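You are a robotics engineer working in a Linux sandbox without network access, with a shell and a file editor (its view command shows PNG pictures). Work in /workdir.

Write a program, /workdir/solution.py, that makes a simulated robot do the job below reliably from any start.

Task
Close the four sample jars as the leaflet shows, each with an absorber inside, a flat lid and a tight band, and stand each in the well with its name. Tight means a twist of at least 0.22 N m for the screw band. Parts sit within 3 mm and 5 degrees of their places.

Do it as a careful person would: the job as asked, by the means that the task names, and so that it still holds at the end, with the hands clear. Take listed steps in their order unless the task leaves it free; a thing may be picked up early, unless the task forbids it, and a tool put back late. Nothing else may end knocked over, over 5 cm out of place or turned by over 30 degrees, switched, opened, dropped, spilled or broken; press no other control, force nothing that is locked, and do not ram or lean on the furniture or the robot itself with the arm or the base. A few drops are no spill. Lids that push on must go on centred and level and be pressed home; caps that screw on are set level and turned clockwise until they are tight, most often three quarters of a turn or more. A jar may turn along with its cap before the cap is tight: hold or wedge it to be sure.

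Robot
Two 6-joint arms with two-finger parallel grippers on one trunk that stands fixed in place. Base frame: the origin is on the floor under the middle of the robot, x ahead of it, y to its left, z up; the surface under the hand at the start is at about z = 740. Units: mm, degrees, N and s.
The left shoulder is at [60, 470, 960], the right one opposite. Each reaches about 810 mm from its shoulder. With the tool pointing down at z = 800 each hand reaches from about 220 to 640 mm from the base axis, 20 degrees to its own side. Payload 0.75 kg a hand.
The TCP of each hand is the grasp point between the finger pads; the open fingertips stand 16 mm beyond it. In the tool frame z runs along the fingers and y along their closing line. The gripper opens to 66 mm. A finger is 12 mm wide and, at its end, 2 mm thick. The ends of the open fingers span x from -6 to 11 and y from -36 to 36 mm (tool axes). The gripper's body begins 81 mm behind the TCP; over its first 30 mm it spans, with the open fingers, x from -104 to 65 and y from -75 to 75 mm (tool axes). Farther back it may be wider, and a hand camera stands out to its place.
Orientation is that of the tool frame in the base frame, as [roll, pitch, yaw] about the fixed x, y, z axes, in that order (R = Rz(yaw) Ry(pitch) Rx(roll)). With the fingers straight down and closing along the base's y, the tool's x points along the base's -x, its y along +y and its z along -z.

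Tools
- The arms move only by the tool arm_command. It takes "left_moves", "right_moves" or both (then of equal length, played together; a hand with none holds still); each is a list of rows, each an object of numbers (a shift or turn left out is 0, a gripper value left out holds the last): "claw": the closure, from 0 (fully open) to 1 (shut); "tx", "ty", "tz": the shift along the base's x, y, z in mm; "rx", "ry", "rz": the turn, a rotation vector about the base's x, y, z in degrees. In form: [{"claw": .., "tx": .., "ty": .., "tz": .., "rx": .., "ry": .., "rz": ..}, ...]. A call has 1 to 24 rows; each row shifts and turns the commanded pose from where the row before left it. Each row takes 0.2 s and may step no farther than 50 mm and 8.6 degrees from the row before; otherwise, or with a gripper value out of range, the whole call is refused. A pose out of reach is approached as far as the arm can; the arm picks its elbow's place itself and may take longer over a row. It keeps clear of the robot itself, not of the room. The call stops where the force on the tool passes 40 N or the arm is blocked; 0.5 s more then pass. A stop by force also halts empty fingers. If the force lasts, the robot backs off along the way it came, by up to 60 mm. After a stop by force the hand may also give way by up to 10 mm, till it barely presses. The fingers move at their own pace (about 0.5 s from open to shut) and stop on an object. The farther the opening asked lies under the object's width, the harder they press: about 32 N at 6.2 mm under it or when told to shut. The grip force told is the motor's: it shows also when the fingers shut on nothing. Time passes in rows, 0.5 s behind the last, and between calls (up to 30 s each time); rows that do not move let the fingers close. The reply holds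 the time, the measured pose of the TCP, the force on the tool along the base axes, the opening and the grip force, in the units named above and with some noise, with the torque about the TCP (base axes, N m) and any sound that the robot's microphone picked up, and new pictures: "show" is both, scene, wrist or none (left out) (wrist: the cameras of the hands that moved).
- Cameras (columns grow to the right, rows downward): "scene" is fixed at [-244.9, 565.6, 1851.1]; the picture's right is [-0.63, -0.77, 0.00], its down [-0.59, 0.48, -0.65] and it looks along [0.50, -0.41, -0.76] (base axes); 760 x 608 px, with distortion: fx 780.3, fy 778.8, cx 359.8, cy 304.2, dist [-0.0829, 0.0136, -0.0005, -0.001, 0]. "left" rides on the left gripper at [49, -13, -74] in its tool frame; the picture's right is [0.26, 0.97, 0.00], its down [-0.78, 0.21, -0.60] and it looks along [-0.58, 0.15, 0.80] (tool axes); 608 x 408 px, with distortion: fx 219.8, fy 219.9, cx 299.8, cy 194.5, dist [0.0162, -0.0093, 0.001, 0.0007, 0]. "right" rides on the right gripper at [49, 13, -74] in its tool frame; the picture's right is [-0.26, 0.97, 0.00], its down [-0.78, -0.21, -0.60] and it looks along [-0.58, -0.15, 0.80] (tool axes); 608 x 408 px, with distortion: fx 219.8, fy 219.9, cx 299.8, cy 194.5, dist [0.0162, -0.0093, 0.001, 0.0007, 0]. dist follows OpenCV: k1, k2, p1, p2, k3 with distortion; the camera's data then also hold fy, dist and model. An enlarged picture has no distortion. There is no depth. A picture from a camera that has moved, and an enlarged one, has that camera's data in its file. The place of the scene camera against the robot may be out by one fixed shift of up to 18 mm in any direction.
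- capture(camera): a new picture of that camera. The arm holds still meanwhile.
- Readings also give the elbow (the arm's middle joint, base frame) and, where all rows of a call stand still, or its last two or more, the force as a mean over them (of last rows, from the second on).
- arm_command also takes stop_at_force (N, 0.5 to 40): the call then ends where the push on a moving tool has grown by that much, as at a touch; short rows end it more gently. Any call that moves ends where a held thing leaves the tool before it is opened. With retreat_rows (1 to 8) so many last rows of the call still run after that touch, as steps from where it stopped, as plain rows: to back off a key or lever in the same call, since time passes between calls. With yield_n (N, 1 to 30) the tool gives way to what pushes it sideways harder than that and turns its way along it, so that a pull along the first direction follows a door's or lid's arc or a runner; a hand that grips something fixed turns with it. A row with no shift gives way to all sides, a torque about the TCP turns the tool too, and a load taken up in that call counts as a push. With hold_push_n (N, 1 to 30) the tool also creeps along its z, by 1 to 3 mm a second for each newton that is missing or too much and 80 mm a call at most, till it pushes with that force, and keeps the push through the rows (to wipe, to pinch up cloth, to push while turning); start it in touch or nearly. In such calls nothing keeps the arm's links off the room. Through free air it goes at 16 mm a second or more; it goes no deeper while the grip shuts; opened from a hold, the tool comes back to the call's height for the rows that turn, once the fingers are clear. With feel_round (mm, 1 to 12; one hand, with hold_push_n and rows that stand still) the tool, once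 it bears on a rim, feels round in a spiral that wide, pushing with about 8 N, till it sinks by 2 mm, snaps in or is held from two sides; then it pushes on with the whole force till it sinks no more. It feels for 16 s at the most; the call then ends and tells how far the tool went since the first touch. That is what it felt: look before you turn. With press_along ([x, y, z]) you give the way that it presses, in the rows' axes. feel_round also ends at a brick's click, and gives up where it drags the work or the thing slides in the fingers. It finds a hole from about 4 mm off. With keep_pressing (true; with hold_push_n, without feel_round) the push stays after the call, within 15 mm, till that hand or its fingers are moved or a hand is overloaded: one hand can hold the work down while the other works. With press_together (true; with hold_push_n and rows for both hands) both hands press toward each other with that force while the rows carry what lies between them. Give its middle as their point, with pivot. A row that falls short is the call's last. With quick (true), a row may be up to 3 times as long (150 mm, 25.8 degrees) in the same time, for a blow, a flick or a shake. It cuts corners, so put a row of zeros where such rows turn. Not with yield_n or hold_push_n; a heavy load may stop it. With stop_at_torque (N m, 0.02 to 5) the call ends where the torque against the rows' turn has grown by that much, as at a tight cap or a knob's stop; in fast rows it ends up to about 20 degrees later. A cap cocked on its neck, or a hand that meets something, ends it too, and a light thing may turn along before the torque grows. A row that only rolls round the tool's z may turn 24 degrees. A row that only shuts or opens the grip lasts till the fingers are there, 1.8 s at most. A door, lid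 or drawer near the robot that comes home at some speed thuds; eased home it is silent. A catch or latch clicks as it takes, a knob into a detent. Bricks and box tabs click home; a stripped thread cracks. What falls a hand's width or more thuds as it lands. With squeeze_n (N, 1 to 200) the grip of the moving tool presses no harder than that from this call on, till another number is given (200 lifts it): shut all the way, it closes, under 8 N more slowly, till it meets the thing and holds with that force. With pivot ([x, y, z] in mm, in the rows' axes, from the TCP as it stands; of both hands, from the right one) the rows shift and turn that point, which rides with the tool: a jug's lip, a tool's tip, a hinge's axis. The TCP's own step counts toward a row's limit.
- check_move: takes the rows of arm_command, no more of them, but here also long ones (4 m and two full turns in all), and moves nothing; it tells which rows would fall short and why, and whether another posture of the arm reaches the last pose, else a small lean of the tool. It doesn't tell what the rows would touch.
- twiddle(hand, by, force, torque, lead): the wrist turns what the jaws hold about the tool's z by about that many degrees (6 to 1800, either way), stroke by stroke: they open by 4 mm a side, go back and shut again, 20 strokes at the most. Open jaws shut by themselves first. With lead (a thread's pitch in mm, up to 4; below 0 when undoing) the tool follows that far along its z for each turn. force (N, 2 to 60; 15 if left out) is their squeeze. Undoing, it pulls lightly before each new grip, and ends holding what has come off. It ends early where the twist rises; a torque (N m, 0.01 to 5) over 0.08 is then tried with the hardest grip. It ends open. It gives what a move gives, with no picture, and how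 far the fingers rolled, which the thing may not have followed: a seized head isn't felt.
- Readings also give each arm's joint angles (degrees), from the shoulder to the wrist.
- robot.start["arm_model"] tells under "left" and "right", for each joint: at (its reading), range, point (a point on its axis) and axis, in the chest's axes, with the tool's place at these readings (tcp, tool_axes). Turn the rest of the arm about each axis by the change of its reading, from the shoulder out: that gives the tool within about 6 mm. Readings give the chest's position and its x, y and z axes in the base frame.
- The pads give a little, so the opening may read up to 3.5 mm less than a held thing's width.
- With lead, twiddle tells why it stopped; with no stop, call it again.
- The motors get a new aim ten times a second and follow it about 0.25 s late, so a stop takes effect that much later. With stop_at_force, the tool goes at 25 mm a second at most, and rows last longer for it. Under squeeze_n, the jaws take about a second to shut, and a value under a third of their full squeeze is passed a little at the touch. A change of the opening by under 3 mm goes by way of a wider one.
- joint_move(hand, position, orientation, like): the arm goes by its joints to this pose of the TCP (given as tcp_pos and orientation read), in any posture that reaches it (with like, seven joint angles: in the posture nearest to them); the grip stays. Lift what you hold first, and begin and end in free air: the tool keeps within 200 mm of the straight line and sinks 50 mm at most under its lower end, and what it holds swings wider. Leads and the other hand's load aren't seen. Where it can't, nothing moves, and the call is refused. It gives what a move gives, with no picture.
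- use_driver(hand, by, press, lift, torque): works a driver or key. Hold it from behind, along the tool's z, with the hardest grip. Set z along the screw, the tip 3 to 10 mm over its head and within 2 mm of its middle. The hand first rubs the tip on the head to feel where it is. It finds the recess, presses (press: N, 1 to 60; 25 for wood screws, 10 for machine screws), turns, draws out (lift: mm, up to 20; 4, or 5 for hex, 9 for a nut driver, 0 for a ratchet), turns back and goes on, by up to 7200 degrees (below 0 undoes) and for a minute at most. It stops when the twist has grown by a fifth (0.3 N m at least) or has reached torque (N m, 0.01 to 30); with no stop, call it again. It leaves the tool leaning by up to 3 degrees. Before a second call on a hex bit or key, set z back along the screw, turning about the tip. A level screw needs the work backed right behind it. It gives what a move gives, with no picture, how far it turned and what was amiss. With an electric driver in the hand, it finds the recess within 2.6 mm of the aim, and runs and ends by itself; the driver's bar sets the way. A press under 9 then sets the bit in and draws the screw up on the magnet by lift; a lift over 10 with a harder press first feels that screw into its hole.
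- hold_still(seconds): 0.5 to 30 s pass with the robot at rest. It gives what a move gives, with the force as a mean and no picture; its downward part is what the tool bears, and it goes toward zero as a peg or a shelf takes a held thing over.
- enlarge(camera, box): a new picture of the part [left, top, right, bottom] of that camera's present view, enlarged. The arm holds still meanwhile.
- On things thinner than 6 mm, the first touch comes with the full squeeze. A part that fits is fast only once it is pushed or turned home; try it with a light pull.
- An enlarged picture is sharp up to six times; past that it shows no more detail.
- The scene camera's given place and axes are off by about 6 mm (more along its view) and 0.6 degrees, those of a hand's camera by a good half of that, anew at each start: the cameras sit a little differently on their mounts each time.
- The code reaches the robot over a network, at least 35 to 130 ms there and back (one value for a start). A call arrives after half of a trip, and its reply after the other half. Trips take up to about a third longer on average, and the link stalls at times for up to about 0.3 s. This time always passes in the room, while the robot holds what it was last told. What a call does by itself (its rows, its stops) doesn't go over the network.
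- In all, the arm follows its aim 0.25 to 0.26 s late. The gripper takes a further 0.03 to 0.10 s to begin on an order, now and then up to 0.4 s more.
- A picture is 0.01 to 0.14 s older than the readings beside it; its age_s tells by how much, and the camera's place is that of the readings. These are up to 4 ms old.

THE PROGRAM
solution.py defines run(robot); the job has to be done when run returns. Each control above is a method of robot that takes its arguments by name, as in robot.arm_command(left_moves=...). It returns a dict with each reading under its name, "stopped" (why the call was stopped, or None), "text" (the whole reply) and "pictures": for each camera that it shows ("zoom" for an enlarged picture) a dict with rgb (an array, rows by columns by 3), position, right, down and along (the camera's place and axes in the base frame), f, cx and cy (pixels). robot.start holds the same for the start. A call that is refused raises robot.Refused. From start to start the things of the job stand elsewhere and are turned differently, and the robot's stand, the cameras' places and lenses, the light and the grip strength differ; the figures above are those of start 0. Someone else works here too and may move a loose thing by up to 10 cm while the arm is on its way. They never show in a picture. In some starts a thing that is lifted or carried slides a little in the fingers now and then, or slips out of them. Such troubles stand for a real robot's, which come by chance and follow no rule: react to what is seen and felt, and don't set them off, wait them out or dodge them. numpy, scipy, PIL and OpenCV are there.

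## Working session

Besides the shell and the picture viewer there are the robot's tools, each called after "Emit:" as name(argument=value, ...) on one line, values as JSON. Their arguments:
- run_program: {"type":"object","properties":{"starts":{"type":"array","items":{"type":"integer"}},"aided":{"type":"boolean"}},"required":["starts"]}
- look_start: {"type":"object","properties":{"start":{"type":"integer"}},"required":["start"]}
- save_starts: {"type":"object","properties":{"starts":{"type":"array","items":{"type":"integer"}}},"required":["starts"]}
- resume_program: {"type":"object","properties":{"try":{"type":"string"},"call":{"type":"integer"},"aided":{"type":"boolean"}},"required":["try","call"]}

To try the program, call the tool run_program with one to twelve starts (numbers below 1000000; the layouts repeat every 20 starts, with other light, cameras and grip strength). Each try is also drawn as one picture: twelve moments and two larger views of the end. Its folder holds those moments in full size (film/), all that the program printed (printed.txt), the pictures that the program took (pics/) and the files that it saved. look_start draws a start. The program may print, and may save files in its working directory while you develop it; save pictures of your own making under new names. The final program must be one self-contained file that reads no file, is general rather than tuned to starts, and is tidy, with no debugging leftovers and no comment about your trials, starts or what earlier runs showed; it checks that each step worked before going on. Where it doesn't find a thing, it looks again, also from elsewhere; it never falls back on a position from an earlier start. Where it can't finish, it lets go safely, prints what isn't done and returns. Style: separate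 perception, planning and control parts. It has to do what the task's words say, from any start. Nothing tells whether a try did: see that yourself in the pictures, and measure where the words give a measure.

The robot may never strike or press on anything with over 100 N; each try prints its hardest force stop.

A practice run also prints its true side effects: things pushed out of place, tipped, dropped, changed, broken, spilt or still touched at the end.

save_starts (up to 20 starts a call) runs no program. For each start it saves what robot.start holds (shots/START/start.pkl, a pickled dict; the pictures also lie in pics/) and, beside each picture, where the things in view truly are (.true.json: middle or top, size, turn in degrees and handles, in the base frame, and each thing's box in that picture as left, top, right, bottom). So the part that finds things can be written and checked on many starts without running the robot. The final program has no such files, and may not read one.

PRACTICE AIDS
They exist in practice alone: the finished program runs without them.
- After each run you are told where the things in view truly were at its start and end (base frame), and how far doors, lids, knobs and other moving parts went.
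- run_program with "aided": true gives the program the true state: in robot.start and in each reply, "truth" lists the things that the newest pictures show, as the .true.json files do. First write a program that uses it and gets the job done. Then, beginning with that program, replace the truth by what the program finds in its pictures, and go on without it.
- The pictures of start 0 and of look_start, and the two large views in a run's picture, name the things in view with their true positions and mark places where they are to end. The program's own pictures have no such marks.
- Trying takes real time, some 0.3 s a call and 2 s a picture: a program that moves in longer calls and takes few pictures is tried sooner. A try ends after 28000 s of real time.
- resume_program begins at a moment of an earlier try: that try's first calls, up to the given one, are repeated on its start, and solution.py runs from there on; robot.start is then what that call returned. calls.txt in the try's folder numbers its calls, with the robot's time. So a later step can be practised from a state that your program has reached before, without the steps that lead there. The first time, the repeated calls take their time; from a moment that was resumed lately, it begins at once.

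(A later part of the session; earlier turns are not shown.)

```bash
cd /workdir; wc -l src/*.py; cat src/g_job.py
```

```text
  165 src/a_geometry.py
  249 src/b_perception.py
  376 src/b_things.py
   54 src/b_ztable.py
   71 src/c_calibration.py
  277 src/d_planning.py
  229 src/e_control.py
  202 src/f_scout.py
  360 src/g_job.py
 1983 total


RELEASE = {"jar": 0.0, "sachet": 40.0, "lid": 4.5, "band": 8.5}  # how far over its seat each kind is let go
SNUG, TIGHT = 0.15, 0.27  # N m: the twist at which a band is down on its lid, and the twist that it is given


class Missing(Setback):
    """A thing was looked for everywhere in vain."""


class Job:
    """The leaflet's steps, each with its check."""

    def __init__(self, robot):
        self.scout = Scout(robot)
        self.brought = {name: set() for name in WELLS}  # the kinds that were taken to each well

    def attempt(self, step, *arguments, tries=4):
        """Run a step until it goes through; tells whether it did."""
        for _ in range(tries):
            try:
                step(*arguments)
                return True
            except Setback as setback:
                print(f"Setback: {setback}.")
                self.recover()
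                if isinstance(setback, Missing):
                    break
        return False

    def recover(self):
        """Get the working hand empty and into free air."""
        arm = self.scout.arms[self.scout.active or "left"]
        for _ in range(3):
            try:
                if arm.held and arm.width > GRIPS[arm.held.kind].widths[0]:
                    arm.rise(30.0)
                    self.put_aside(arm)
                else:
                    lost, arm.held, place = arm.held, None, np.r_[arm.pose[:2, 3], BOARD_Z]
                    arm.grip(arm.opening)
                    arm.rise(40.0)
                    if lost:
                        self.scout.take_in(self.scout.look(arm, place, distance=320.0), 150.0)
                return
            except Setback as setback:
                print(f"Setback: {setback}.")

    # ---- picking up and putting down

    def choose(self, kind, name, goal):
        """An arm, and a loose thing of this kind, seen by it from close by, that is easy to take to goal."""
        scout = self.scout
        hands = sorted(HANDS, key=lambda hand: hand != HAND_FOR[kind])
        searches = [(hands[:1], (0, 0)), (hands, (-35, 30)), (hands, (30, -35))]
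        while scout.known(kind, name) or searches:
            if not scout.known(kind, name):
                scout.survey(*searches.pop(0))
            options = []
            for hand in hands:
                if cheapest(options)[0] > 25:
                    options += [(min(plan_grasp(scout.bodies[hand], scout.relief([thing.position, goal]), thing, goal)[0],
                                     30 + thing.apart(scout.arms[hand].chain.shoulder) / 100)
                                 + 20 * max(0, 0.85 - thing.quality), (hand, thing)) for thing in scout.known(kind, name)]
            if options:
                hand, thing = cheapest(options)[1]
                seen = scout.inspect(scout.use(hand), thing)
                if seen:
                    return scout.arms[hand], seen
        raise Missing(f"no {kind} is to be found")

    def pick(self, arm, thing, goal, lift=25.0):
        scout, grip = self.scout, GRIPS[thing.kind]
        relief = scout.relief([thing.position, goal])
        T = need(plan_grasp(arm.body, relief, thing, goal), f"no way to grasp the {thing.kind}")
        arm.travel(shifted(T, hover_height(thing) * thing.axis), scout.relief())
        if abs(arm.width - grip.opening) > 3:
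            arm.grip(grip.opening)
        seen = refit(arm.look(thing.position, 45.0), thing, (3, 3, 1.5), 0.3 if thing.tilt < 4 else 2.0)
        if seen is None:
            raise Setback(f"the {thing.kind} is no longer where it was")
        arm.approach(shifted(T, seen.position - thing.position), within=1.0, tall=grip.tall, back=3 * thing.axis)
        if not grip.widths[0] < arm.grip(0.0, squeeze_n=grip.squeeze) < grip.widths[1]:
            raise Setback(f"the fingers missed the {thing.kind}")
        arm.held = seen.at(inv(arm.pose) @ seen.pose)
        arm.held.pose[1, 3] = 0.0
        arm.rise(lift)
        scout.loose = [old for old in scout.loose if old is not thing]

    def check_hold(self, arm):
        """Make sure that the thing is still held, and see how it now lies in the fingers."""
        held = arm.held
        if held.kind != "sachet" and arm.width > GRIPS[held.kind].widths[0]:
            held = find_held(arm.look(apply(arm.pose, held.position - 8 * held.axis), 50.0), arm.pose, held)
        if held is None or arm.width < GRIPS[held.kind].widths[0]:
            raise Setback(f"the {arm.held.kind} is not in the fingers as it should be")
        arm.held = held

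    def bring_over(self, arm, goal, height):
        """Carry the held thing to height above goal; gives the tool pose for letting go at goal."""
        relief = self.scout.relief([goal])
        T = need(plan_release(arm.body, relief, arm.held, goal), f"no way to put the {arm.held.kind} down")
        arm.travel(shifted(T, height * UP), self.scout.relief())
        self.check_hold(arm)
        if angle_between((arm.pose @ carried_frame(arm.held))[:3, 2], UP) > 2.5:
            arm.slide(shifted(levelled(T, arm.held, goal), height * UP))
            self.check_hold(arm)
        return levelled(T, arm.held, goal)

    def let_go(self, arm):
        width, arm.held = min(OPEN, arm.width + 9), None
        arm.grip(width)
        arm.rise(35.0)

    def put_aside(self, arm, spot=None):
        if spot is None:
            spot = need(plan_parking(arm.body, self.scout.relief(), arm.held.at(arm.pose)), "no free spot")
        thing = arm.held.at(pose(spot))
        arm.approach(self.bring_over(arm, spot + UP, 20.0), within=3.0, tall=1.0)
        self.let_go(arm)
        self.scout.note(thing, True)

    # ---- the holder

    def clear_way(self, place):
        scout = self.scout
        for _ in range(8):
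            things = in_the_way(scout.table, scout.holder, place, scout.loose)
            if not things:
                return
            arm = scout.use(HAND_FOR[things[0].kind])
            seen = scout.inspect(arm, things[0])
            if seen and in_the_way(scout.table, scout.holder, place, [seen]):
                barred = corridor(scout.table, scout.holder, place, 20.0)
                spot = need(plan_parking(arm.body, scout.relief([seen.position]), seen, barred), "no free spot")
                self.pick(arm, seen, spot)
                self.put_aside(arm, spot)
        raise Setback("the holder's way is not clear")

    def fetch_holder(self):
        """Draw the holder to where both hands can work at all its wells."""
        scout = self.scout
        place = plan_working_place(scout.bodies, scout.table, scout.holder, scout.loose)
        if place is scout.holder:
            return
        for _ in range(4):
            self.clear_way(place)
            arm = scout.use("left")
            view = scout.look(arm, (place + scout.holder)[:3, 3] / 2 - (40, 0, 0), distance=320.0)
            scout.refit_holder(view, 30.0)
            scout.take_in(view, 220.0)
            if not in_the_way(scout.table, scout.holder, place, scout.loose):
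                break
        scout.look_at_holder(arm)
        shift = (place - scout.holder)[:3, 3]
        T = need(plan_drag(arm.body, scout.relief(holder=False), scout.holder, shift), "no way to grasp the holder")
        arm.grip(52.0)
        arm.travel(shifted(T, 25 * UP), scout.relief())
        arm.approach(T, within=2.0, tall=1.5)
        if not 27 < arm.grip(0.0, squeeze_n=200) < 37:
            raise Setback("the fingers missed the holder")
        arm.slide(shifted(T, shift), step=6.0, learn=False)
        scout.holder = place
        arm.grip(50.0)
        arm.rise(35.0)
        scout.look_at_holder(arm)
        if reach_cost(scout.bodies, scout.holder) > reach_cost(scout.bodies, place) + 2.5:
            raise Setback("the holder is not yet in reach")

    def return_holder(self):
        scout, arm = self.scout, self.scout.use("left")
        arm.grip(OPEN)
        for _ in range(6):
            scout.look_at_holder(arm)
            if norm((scout.holder - scout.home)[:2, 3]) < 22:
                return
            relief = scout.relief()
            start, end = need(plan_push(arm.body, relief, scout.holder, scout.home), "no way to push the holder")
            arm.travel(start, relief)
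            arm.slide(end, step=5.0, learn=False)
            way = (end - start)[:3, 3]
            arm.slide(shifted(end, -8 * unit(way)), learn=False)
            arm.rise(30.0)
            scout.set_holder(shifted(scout.holder, way - 10 * unit(way)))
        raise Setback("the holder is not back in its place")

    # ---- the leaflet's steps

    def topmost(self, arm, name, kinds):
        """What tops a well, among those of these kinds that were taken there."""
        kinds = [kind for kind in kinds if kind in self.brought[name]]
        return self.scout.examine(arm, name, kinds) if kinds else None

    def release_point(self, name, kind):
        return self.scout.seat(name, kind) + RELEASE[kind] * UP

    def stand_jar(self, name):
        scout, arm = self.scout, self.scout.use("left")
        jar = self.topmost(arm, name, ["jar"])
        if scout.sits_well(name, jar, "jar"):
            return
        scout.stacks[name].clear()
        if jar is None:
            arm, jar = self.choose("jar", name, scout.seat(name, "jar"))
        self.pick(arm, jar, scout.seat(name, "jar"))
        T = self.bring_over(arm, scout.seat(name, "jar"), 32.0)
        arm.slide(shifted(T, 25 * UP), step=3.0)
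        self.brought[name].add("jar")
        self.insert(arm, name)
        scout.stacks[name]["jar"] = arm.held.at(pose(scout.seat(name, "jar")))
        self.let_go(arm)
        if not scout.sits_well(name, scout.examine(arm, name, ["jar"]), "jar"):
            raise Setback(f"the {name} jar does not stand in its well")

    def insert(self, arm, name):
        """Let the held jar down into its well from just above it."""
        scout = self.scout
        for _ in range(4):
            self.check_hold(arm)
            fit = scout.glance(arm)
            mouth = well(fit.pose if fit else scout.holder, name)
            foot, top = apply(arm.held.pose, [0, 0, -arm.held.below]), arm.pose
            if not arm.sink(foot, mouth - 4 * UP):
                arm.feel_round(3.0)
            depth = mouth[2] - apply(arm.pose, foot)[2]
            if depth > 3:
                if arm.aim_known:
                    arm.slide(shifted(arm.pose, (depth - 16.5) * UP), step=2.0, learn=False)
                if mouth[2] - apply(arm.pose, foot)[2] > 12:
                    return
            arm.rise(max(depth, 0) + 12.0)
            arm.slide(levelled(top, arm.held, mouth + (arm.held.below + 7) * UP), step=4.0)
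        raise Setback(f"the {name} jar does not go into its well")

    def has_sachet(self, name):
        scout = self.scout
        return "sachet" in self.brought[name] and covered_filling(scout.look_in(scout.use("left"), name, -8),
                                                                  scout.stacks[name]["jar"]) > 150

    def add_sachet(self, name):
        if self.has_sachet(name):
            return
        goal = self.release_point(name, "sachet")
        arm, sachet = self.choose("sachet", None, goal)
        self.pick(arm, sachet, goal)
        self.bring_over(arm, goal, 25.0)
        self.scout.glance(arm)
        now = self.release_point(name, "sachet")
        goal = now if norm((now - goal)[:2]) > 2 else (now + goal) / 2
        arm.approach(levelled(arm.pose, arm.held, goal), carried_frame(arm.held)[:3, 3], 0.8, 1.5)
        self.brought[name].add("sachet")
        self.let_go(arm)
        if not self.has_sachet(name):
            raise Setback(f"no sachet lies in the {name} jar")

    def lay_on(self, arm, thing, name):
        """Fetch a lid or band, or lift one that lies askew, and let it go just over its seat."""
        scout, kind, under = self.scout, thing.kind, UNDER[thing.kind]
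        self.pick(arm, thing, self.release_point(name, kind), 30.0)
        if not scout.sits_well(name, scout.examine(arm, name, [under]), under):
            raise Setback(f"the {name} jar is not ready for its {kind}")
        goal = self.release_point(name, kind)
        self.bring_over(arm, goal, 16.0)
        if kind == "band":
            lid = scout.stacks[name]["lid"]
            lid = fit_thing(arm.past_load(arm.look(lid.position, 50.0)), lid, 2.5, (3, 3, 2), 0.2)
            if lid.quality > 0.6:
                goal[:2] += 0.7 * (lid.position - goal)[:2]
        point, T = apply(arm.held.pose, [0, 0, -arm.held.below]), levelled(arm.pose, arm.held, goal)
        arm.approach(T, point, 0.3, 0.8)
        for depth in (1.5, 3.0, 4.5) if kind == "band" else ():  # its skirt goes over the lid before it is let go
            arm.trim(point, apply(T, point) - depth * UP, 0.3, 3, 0.7)
            if apply(arm.pose, point)[2] > apply(T, point)[2] - depth + 1.5:
                break
        self.brought[name].add(kind)
        self.let_go(arm)

    def cover(self, name, kinds):
        """Build up a jar to the first of these kinds. The left hand, which can stand upright there, mends what lies askew."""
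        scout, arm = self.scout, self.scout.use("right")
        for _ in range(7):
            top, doubted = self.topmost(arm, name, kinds), False
            if top and arm.hand == "right" and not scout.sits_well(name, top, top.kind):
                arm, doubted = scout.use("left"), top.kind == "lid"  # a lid's slight tilt does not show from every side
                top = self.topmost(arm, name, kinds)
            if top is None:
                raise Setback(f"the {name} jar is not ready for its {kinds[0]}")
            if top.kind == "jar" and not scout.sits_well(name, top, "jar"):
                self.stand_jar(name)
            elif top.kind != "jar" and (doubted or not scout.sits_well(name, top, top.kind)):
                self.lay_on(arm, scout.stacks[name].pop(top.kind), name)
            elif top.kind == kinds[0]:
                return
            else:
                kind = kinds[kinds.index(top.kind) - 1]
                arm, thing = self.choose(kind, None, self.release_point(name, kind))
                self.lay_on(arm, thing, name)
        raise Setback(f"the {kinds[0]} does not sit level on the {name} jar")

    def add_lid(self, name):
        self.cover(name, ["lid", "jar"])

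    def add_band(self, name):
        self.cover(name, ["band", "lid", "jar"])

    def tighten(self, name):
        """Turn the band clockwise, stroke by stroke, until it has gone down its thread and holds against the twist.

        The hand bears down meanwhile, so that the jar is held on the well's floor and does not turn along."""
        scout, arm = self.scout, self.scout.use("left")
        band, snug, tight, push = scout.examine(arm, name, ["band"]), False, False, 18.0
        arm.grip(OPEN)
        for _ in range(8):
            if not scout.sits_well(name, band, "band"):
                raise Setback(f"no band sits level on the {name} jar")
            R = tool_axes(bearing(arm.body, band.position)) @ rot_z(-135)
            arm.travel(pose(band.position + 29 * UP, R), scout.relief())
            band = refit(arm.look(band.position, 45.0), band, (3, 3, 3), 1.0)
            if band is None:
                break
            down = scout.seat(name, "band")[2] - band.position[2]
            if tight and down > 2.2 and scout.sits_well(name, band, "band"):
                return
            arm.approach(pose(band.position + 6.5 * UP, R), within=0.6, tall=0.8)
            if not 56.3 < arm.grip(0.0, squeeze_n=200) < 60.5:
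                raise Setback("the fingers missed the band")
            if down > (2.2 if snug else 3.4):
                tight, push = arm.screw(72.0, 4.0, push, TIGHT), min(push + 2, 22.0)
            else:
                snug = arm.screw(280.0, 8.0, 11.0, TIGHT if snug else SNUG)
            arm.grip(OPEN)
            arm.rise(40.0)
        raise Setback(f"the band on the {name} jar is not tight")

    def work(self):
        """Do the job; gives what is left undone."""
        scout = self.scout
        if not (self.attempt(scout.calibrate, tries=2) and self.attempt(scout.survey, tries=2)):
            return ["everything: the holder was not found"]
        self.attempt(self.fetch_holder)
        undone = {}
        for step, hand, words in ((self.stand_jar, "left", "is not in its well"), (self.add_sachet, "left", "has no absorber"),
                                  (self.add_lid, "right", "has no lid"), (self.add_band, "right", "has no band"),
                                  (self.tighten, "left", "is not tight")):
            shoulder = scout.arms[hand].chain.shoulder
            self.attempt(lambda: scout.look_at_holder(scout.use(hand)))
            for name in sorted(WELLS, key=lambda name: -norm(well(scout.holder, name) - shoulder)):
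                if name not in undone and not self.attempt(step, name):
                    undone[name] = f"the {name} jar {words}"
        if not self.attempt(self.return_holder):
            undone["holder"] = "the holder is not back in its place"
        return list(undone.values())


def run(robot):
    job = Job(robot)
    undone = job.work()
    for hand in HANDS:
        job.attempt(job.scout.rest, hand)
    print("Not done: " + "; ".join(undone) + "." if undone else "All four jars are closed and stand in their wells.")
```

```bash
cd /workdir; cat src/e_control.py
```

```text
# ========================================================================= control

# How far the aim must lead each joint to turn it down (row 0) or up (row 1) against friction and
# sag, with the wrist 500 mm out, and what each further mm adds.
LEAD = np.array([[-0.13, -2.62, -0.8, -0.15, -0.08, -0.2], [0.13, -0.2, -0.28, 0.15, 0.28, 0.27]])
LEAD_GROWTH = np.array([[0, -0.0043, -0.0004, 0, 0, 0], [0, -0.0013, -0.002, 0, 0, 0]])


class Setback(Exception):
    """Something went wrong that another try may mend."""


class Arm:
    """One arm. Poses given to it and told by it are true poses in the base frame."""

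    def __init__(self, robot, hand, body):
        self.robot, self.hand, self.body, self.chain = robot, hand, body, body.chain
        self.bias, self.way = np.zeros(6), np.zeros(6, int)
        self.read(robot.start)
        self.aim, self.aim_known = self.read_pose, False
        self.held = None  # the thing between the fingers, in the tool frame
        self.opening = OPEN  # how far the fingers were last opened

    def read(self, reply):
        self.read_pose = pose(reply[self.hand + "_tcp_pos"], from_rpy(reply[self.hand + "_orientation"]))
        self.q = self.chain.inverse(self.read_pose)
        self.width = reply[self.hand + "_width"]
        self.force = np.array(reply[self.hand + "_ft_force"])
        self.torque = np.array(reply[self.hand + "_ft_torque"])
        self.reply = reply

    def call(self, control, **arguments):
        try:
            return getattr(self.robot, control)(**arguments)
        except self.robot.Refused as refusal:
            raise Setback(f"{control} was refused: {refusal}") from None

    @property
    def pose(self):
        return self.body.tool(self.q)

    def leads(self, q):
        wrist = apply(self.chain.forward(q), self.chain.wrist_in_tool) - self.chain.shoulder
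        return LEAD + LEAD_GROWTH * (norm(wrist[:2]) - 500) + self.bias

    def reset_aim(self):
        """Set the robot's commanded pose outright, which rows alone only shift. In free air only."""
        self.aim = self.chain.forward(self.q + self.leads(self.q).mean(0))
        self.read(self.call("joint_move", hand=self.hand, position=self.aim[:3, 3].tolist(),
                            orientation=to_rpy(self.aim[:3, :3]).tolist(), like=np.insert(self.q, 2, 0).tolist()))
        self.aim_known = True

    def send(self, aims, width=None, rest=0, **options):
        """Play a list of aims (poses as read), then rest rows."""
        rows, last = [], self.aim
        for aim in aims:
            shift, turn = aim[:3, 3] - last[:3, 3], rotvec(aim[:3, :3] @ last[:3, :3].T)
            parts = int(max(norm(shift) / 48, norm(turn) / 8.4)) + 1
            step = np.r_[shift, turn] / parts
            rows += [dict(zip(("tx", "ty", "tz", "rx", "ry", "rz"), step.tolist())) for _ in range(parts)]
            last = aim
        rows += [{"tz": 0.0} for _ in range(rest)]
        if width is not None:
            rows[0]["claw"] = float(np.clip(1 - width / OPEN, 0, 1))
        for first in range(0, len(rows), 24):
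            self.read(self.call("arm_command", **{self.hand + "_moves": rows[first:first + 24]}, **options))
            if self.reply["stopped"]:
                self.aim, self.aim_known = self.read_pose, False
                raise Setback(f"the {self.hand} arm stopped: {self.reply['stopped']}")
        self.aim = last

    def follow(self, path, learn=True):
        """Take the joints along path, the aim leading each by its friction."""
        path = np.vstack([self.q, path])
        aims, stands = [], self.q.copy()
        for k in range(1, len(path)):
            ahead = path[min(k + 1, len(path) - 1)] - stands
            moves = np.abs(ahead) > 0.04
            self.way = np.where(moves, np.sign(ahead), self.way).astype(int)
            stands = np.where(moves, path[k], stands)
            down, up = self.leads(path[k])
            aims.append(self.chain.forward(path[k] + (up + down) / 2 + self.way * (up - down) / 2))
        self.send(aims, rest=1)
        if learn:
            self.bias += 0.25 * np.clip(path[-1] - self.q, -0.5, 0.5)

    @staticmethod
    def eased(rows):
        """Fractions of the way for each row, slow at both ends."""
        speeds = np.minimum(1.0, np.minimum(np.arange(1, rows + 3), np.arange(rows + 2, 0, -1)) / 3.0)
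        return np.cumsum(speeds) / speeds.sum()

    def move(self, target, step=35.0):
        """Go to target through free air by the joints, about step mm a row."""
        if not self.aim_known:
            self.reset_aim()
        goal = self.body.joints(target)
        rows = max(norm(target[:3, 3] - self.pose[:3, 3]) / step, np.abs(goal - self.q).max() / 7.0)
        self.follow([self.q + f * (goal - self.q) for f in self.eased(int(rows) + 1)])

    def slide(self, target, step=8.0, learn=True):
        """Go to target in a straight line, about step mm a row. learn: nothing is touched on the way."""
        now = self.pose
        shift, turn = target[:3, 3] - now[:3, 3], rotvec(target[:3, :3] @ now[:3, :3].T)
        fractions = self.eased(int(max(norm(shift) / step, norm(turn) / 5.0)) + 1)
        self.follow([self.body.joints(pose(now[:3, 3] + f * shift, rot(f * turn) @ now[:3, :3])) for f in fractions], learn)

    def rise(self, height):
        """Draw the hand straight up from whatever it is at."""
        if self.aim_known:
            self.slide(drawn_in(self.body, shifted(self.pose, height * UP), 598.0), learn=False)
        else:
            self.send([shifted(self.aim, height * UP * k / 8) for k in range(1, 9)], rest=1)
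            self.reset_aim()

    def travel(self, goal, relief):
        """Go to goal over everything on the table."""
        solid = np.vstack([hand_points(self.width)] + ([self.held.hull()] if self.held else []))
        route = plan_route(self.body, relief, self.pose, goal, solid)
        if not self.aim_known:
            self.reset_aim()
        if norm((route[0] - self.pose)[:3, 3]) > 4:
            self.slide(route[0], step=20.0)
        for T in route[1:]:
            self.move(T)
        if route[-1] is not goal:
            self.slide(goal, step=15.0)

    def creep(self, change):
        """Add change to the joints' aims in rows so short that the arm does not shake."""
        down, up = self.leads(self.q)
        way = np.where(change != 0, np.sign(change), self.way).astype(int)
        start = self.chain.inverse(self.aim)
        change = change + 0.4 * (way - self.way) * (up - down)
        rows = int(norm(self.chain.forward(start + change)[:3, 3] - self.aim[:3, 3]) / 0.5) + 1
        self.way = way
        self.send([self.chain.forward(start + change * k / rows) for k in range(1, rows + 1)])

    def slopes(self, point):
        """How far a point of the tool moves for a degree of each joint."""
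        return np.transpose([apply(self.body.tool(self.q + turn), point) for turn in np.eye(6) * 0.01]
                            - apply(self.pose, point)) / 0.01

    def settle(self):
        """Take the lead off the shoulder, so that friction holds it while other joints move."""
        if self.way[1]:
            self.send([self.chain.forward(self.chain.inverse(self.aim) - [0, 0.8 * self.way[1], 0, 0, 0, 0])])
            self.way[1] = 0

    def trim(self, point, goal, within=0.5, tries=6, tall=np.inf):
        """Bring a point of the tool to within mm of goal across and tall mm in height, without the shoulder."""
        allowed = abs(goal[2] - apply(self.pose, point)[2]) + 4.0  # so as not to press on and on
        for _ in range(tries):
            error = goal - apply(self.pose, point)
            joints = [0, 2, 4] if abs(error[2]) > tall and allowed > 0 else [0, 4]
            if norm(error[:2]) < within and len(joints) == 2:
                break
            slopes, change = self.slopes(point)[:len(joints), joints], np.zeros(6)
            turns = np.linalg.solve(slopes.T @ slopes + 0.3 * np.eye(len(joints)), slopes.T @ error[:len(joints)])
            change[joints] = 0.85 * turns * (np.abs(turns) * np.linalg.norm(slopes, axis=0) > 0.5 * within)
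            allowed -= 0.85 * abs(error[2]) * (len(joints) == 3)
            self.creep(change)

    def approach(self, T, point=(0, 0, 0), within=0.8, tall=0.8, back=4 * UP):
        """Come to T from a little way back, with a point of the tool as exactly placed as asked."""
        self.slide(shifted(T, back), step=4.0, learn=False)
        self.settle()
        self.trim(np.asarray(point, float), apply(T, point), within, 9, tall)

    def sink(self, point, goal, within=0.45):
        """Let a point of the tool down to goal in short steps, keeping it over goal. False if it is held up."""
        lag = 0.0
        while lag < 5:
            height = apply(self.pose, point)[2] - goal[2]
            if height < 0.5:
                return True
            self.trim(point, goal, within, tries=3)
            step = min(height + 0.3, 2.0)
            change = self.body.joints(shifted(self.pose, -step * UP)) - self.q
            self.creep(change * (np.abs(change) > 0.02))
            lag = max(0.0, lag + step - height + apply(self.pose, point)[2] - goal[2])
        return False

    def feel_round(self, width):
        """Press down and feel in a spiral for the way in."""
        self.read(self.call("arm_command", **{self.hand + "_moves": [{"tz": 0.0}] * 4}, hold_push_n=6,
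                            feel_round=width, press_along=(-UP).tolist()))
        self.aim, self.aim_known = self.read_pose, False

    def screw(self, angle, step, push, torque):
        """Bear down with push and turn the last joint clockwise, step degrees a row. True if it meets that torque."""
        row = dict(zip(("rx", "ry", "rz"), (step * self.aim[:3, 2]).tolist()))
        top, self.aim_known = self.pose[2, 3], False
        for rows in range(int(angle / step), 0, -18):
            self.read(self.call("arm_command", **{self.hand + "_moves": [row] * min(rows, 18)},
                                hold_push_n=push, stop_at_torque=torque))
            self.aim, slid = self.read_pose, top - self.pose[2, 3]
            if self.reply["stopped"] or slid > 12:
                break
        return "torque grew" in (self.reply["stopped"] or "") and slid < 25

    def grip(self, width, **options):
        self.opening = width or self.opening
        self.send([], width=width, rest=1, **options)
        return self.width

    def look(self, target=None, half=None):
        """A picture from the hand's camera, with the fingers marked; with half, enlarged to so many mm round target."""
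        lens, camera = self.body.lens, self.body.camera(self.q)
        if half is None:
            reply = self.call("capture", camera=self.hand)
        else:
            local = apply(inv(camera), target)
            size = np.minimum(half * lens.focal[0] / max(local[2], 30.0) * lens.size / lens.size[1], lens.size / 2 - 1)
            middle = np.clip(lens.project(local), size, lens.size - 1 - size)
            reply = self.call("enlarge", camera=self.hand, box=np.r_[middle - size, middle + size].astype(int).tolist())
        picture = next(iter(reply["pictures"].values()))
        view = View(picture, self.body.camera(self.q) @ inv(self.read_pose @ self.body.stated_mount) @ stated_camera(picture))
        for hull in finger_hulls(self.width):
            view.hide(apply(self.pose, hull), 1.0)
        return view

    def past_load(self, view):
        """The picture just taken, with what the hand holds marked as hiding the rest."""
        if self.held:
            hide_thing(view, self.held.at(self.pose @ self.held.pose))
        return view
```

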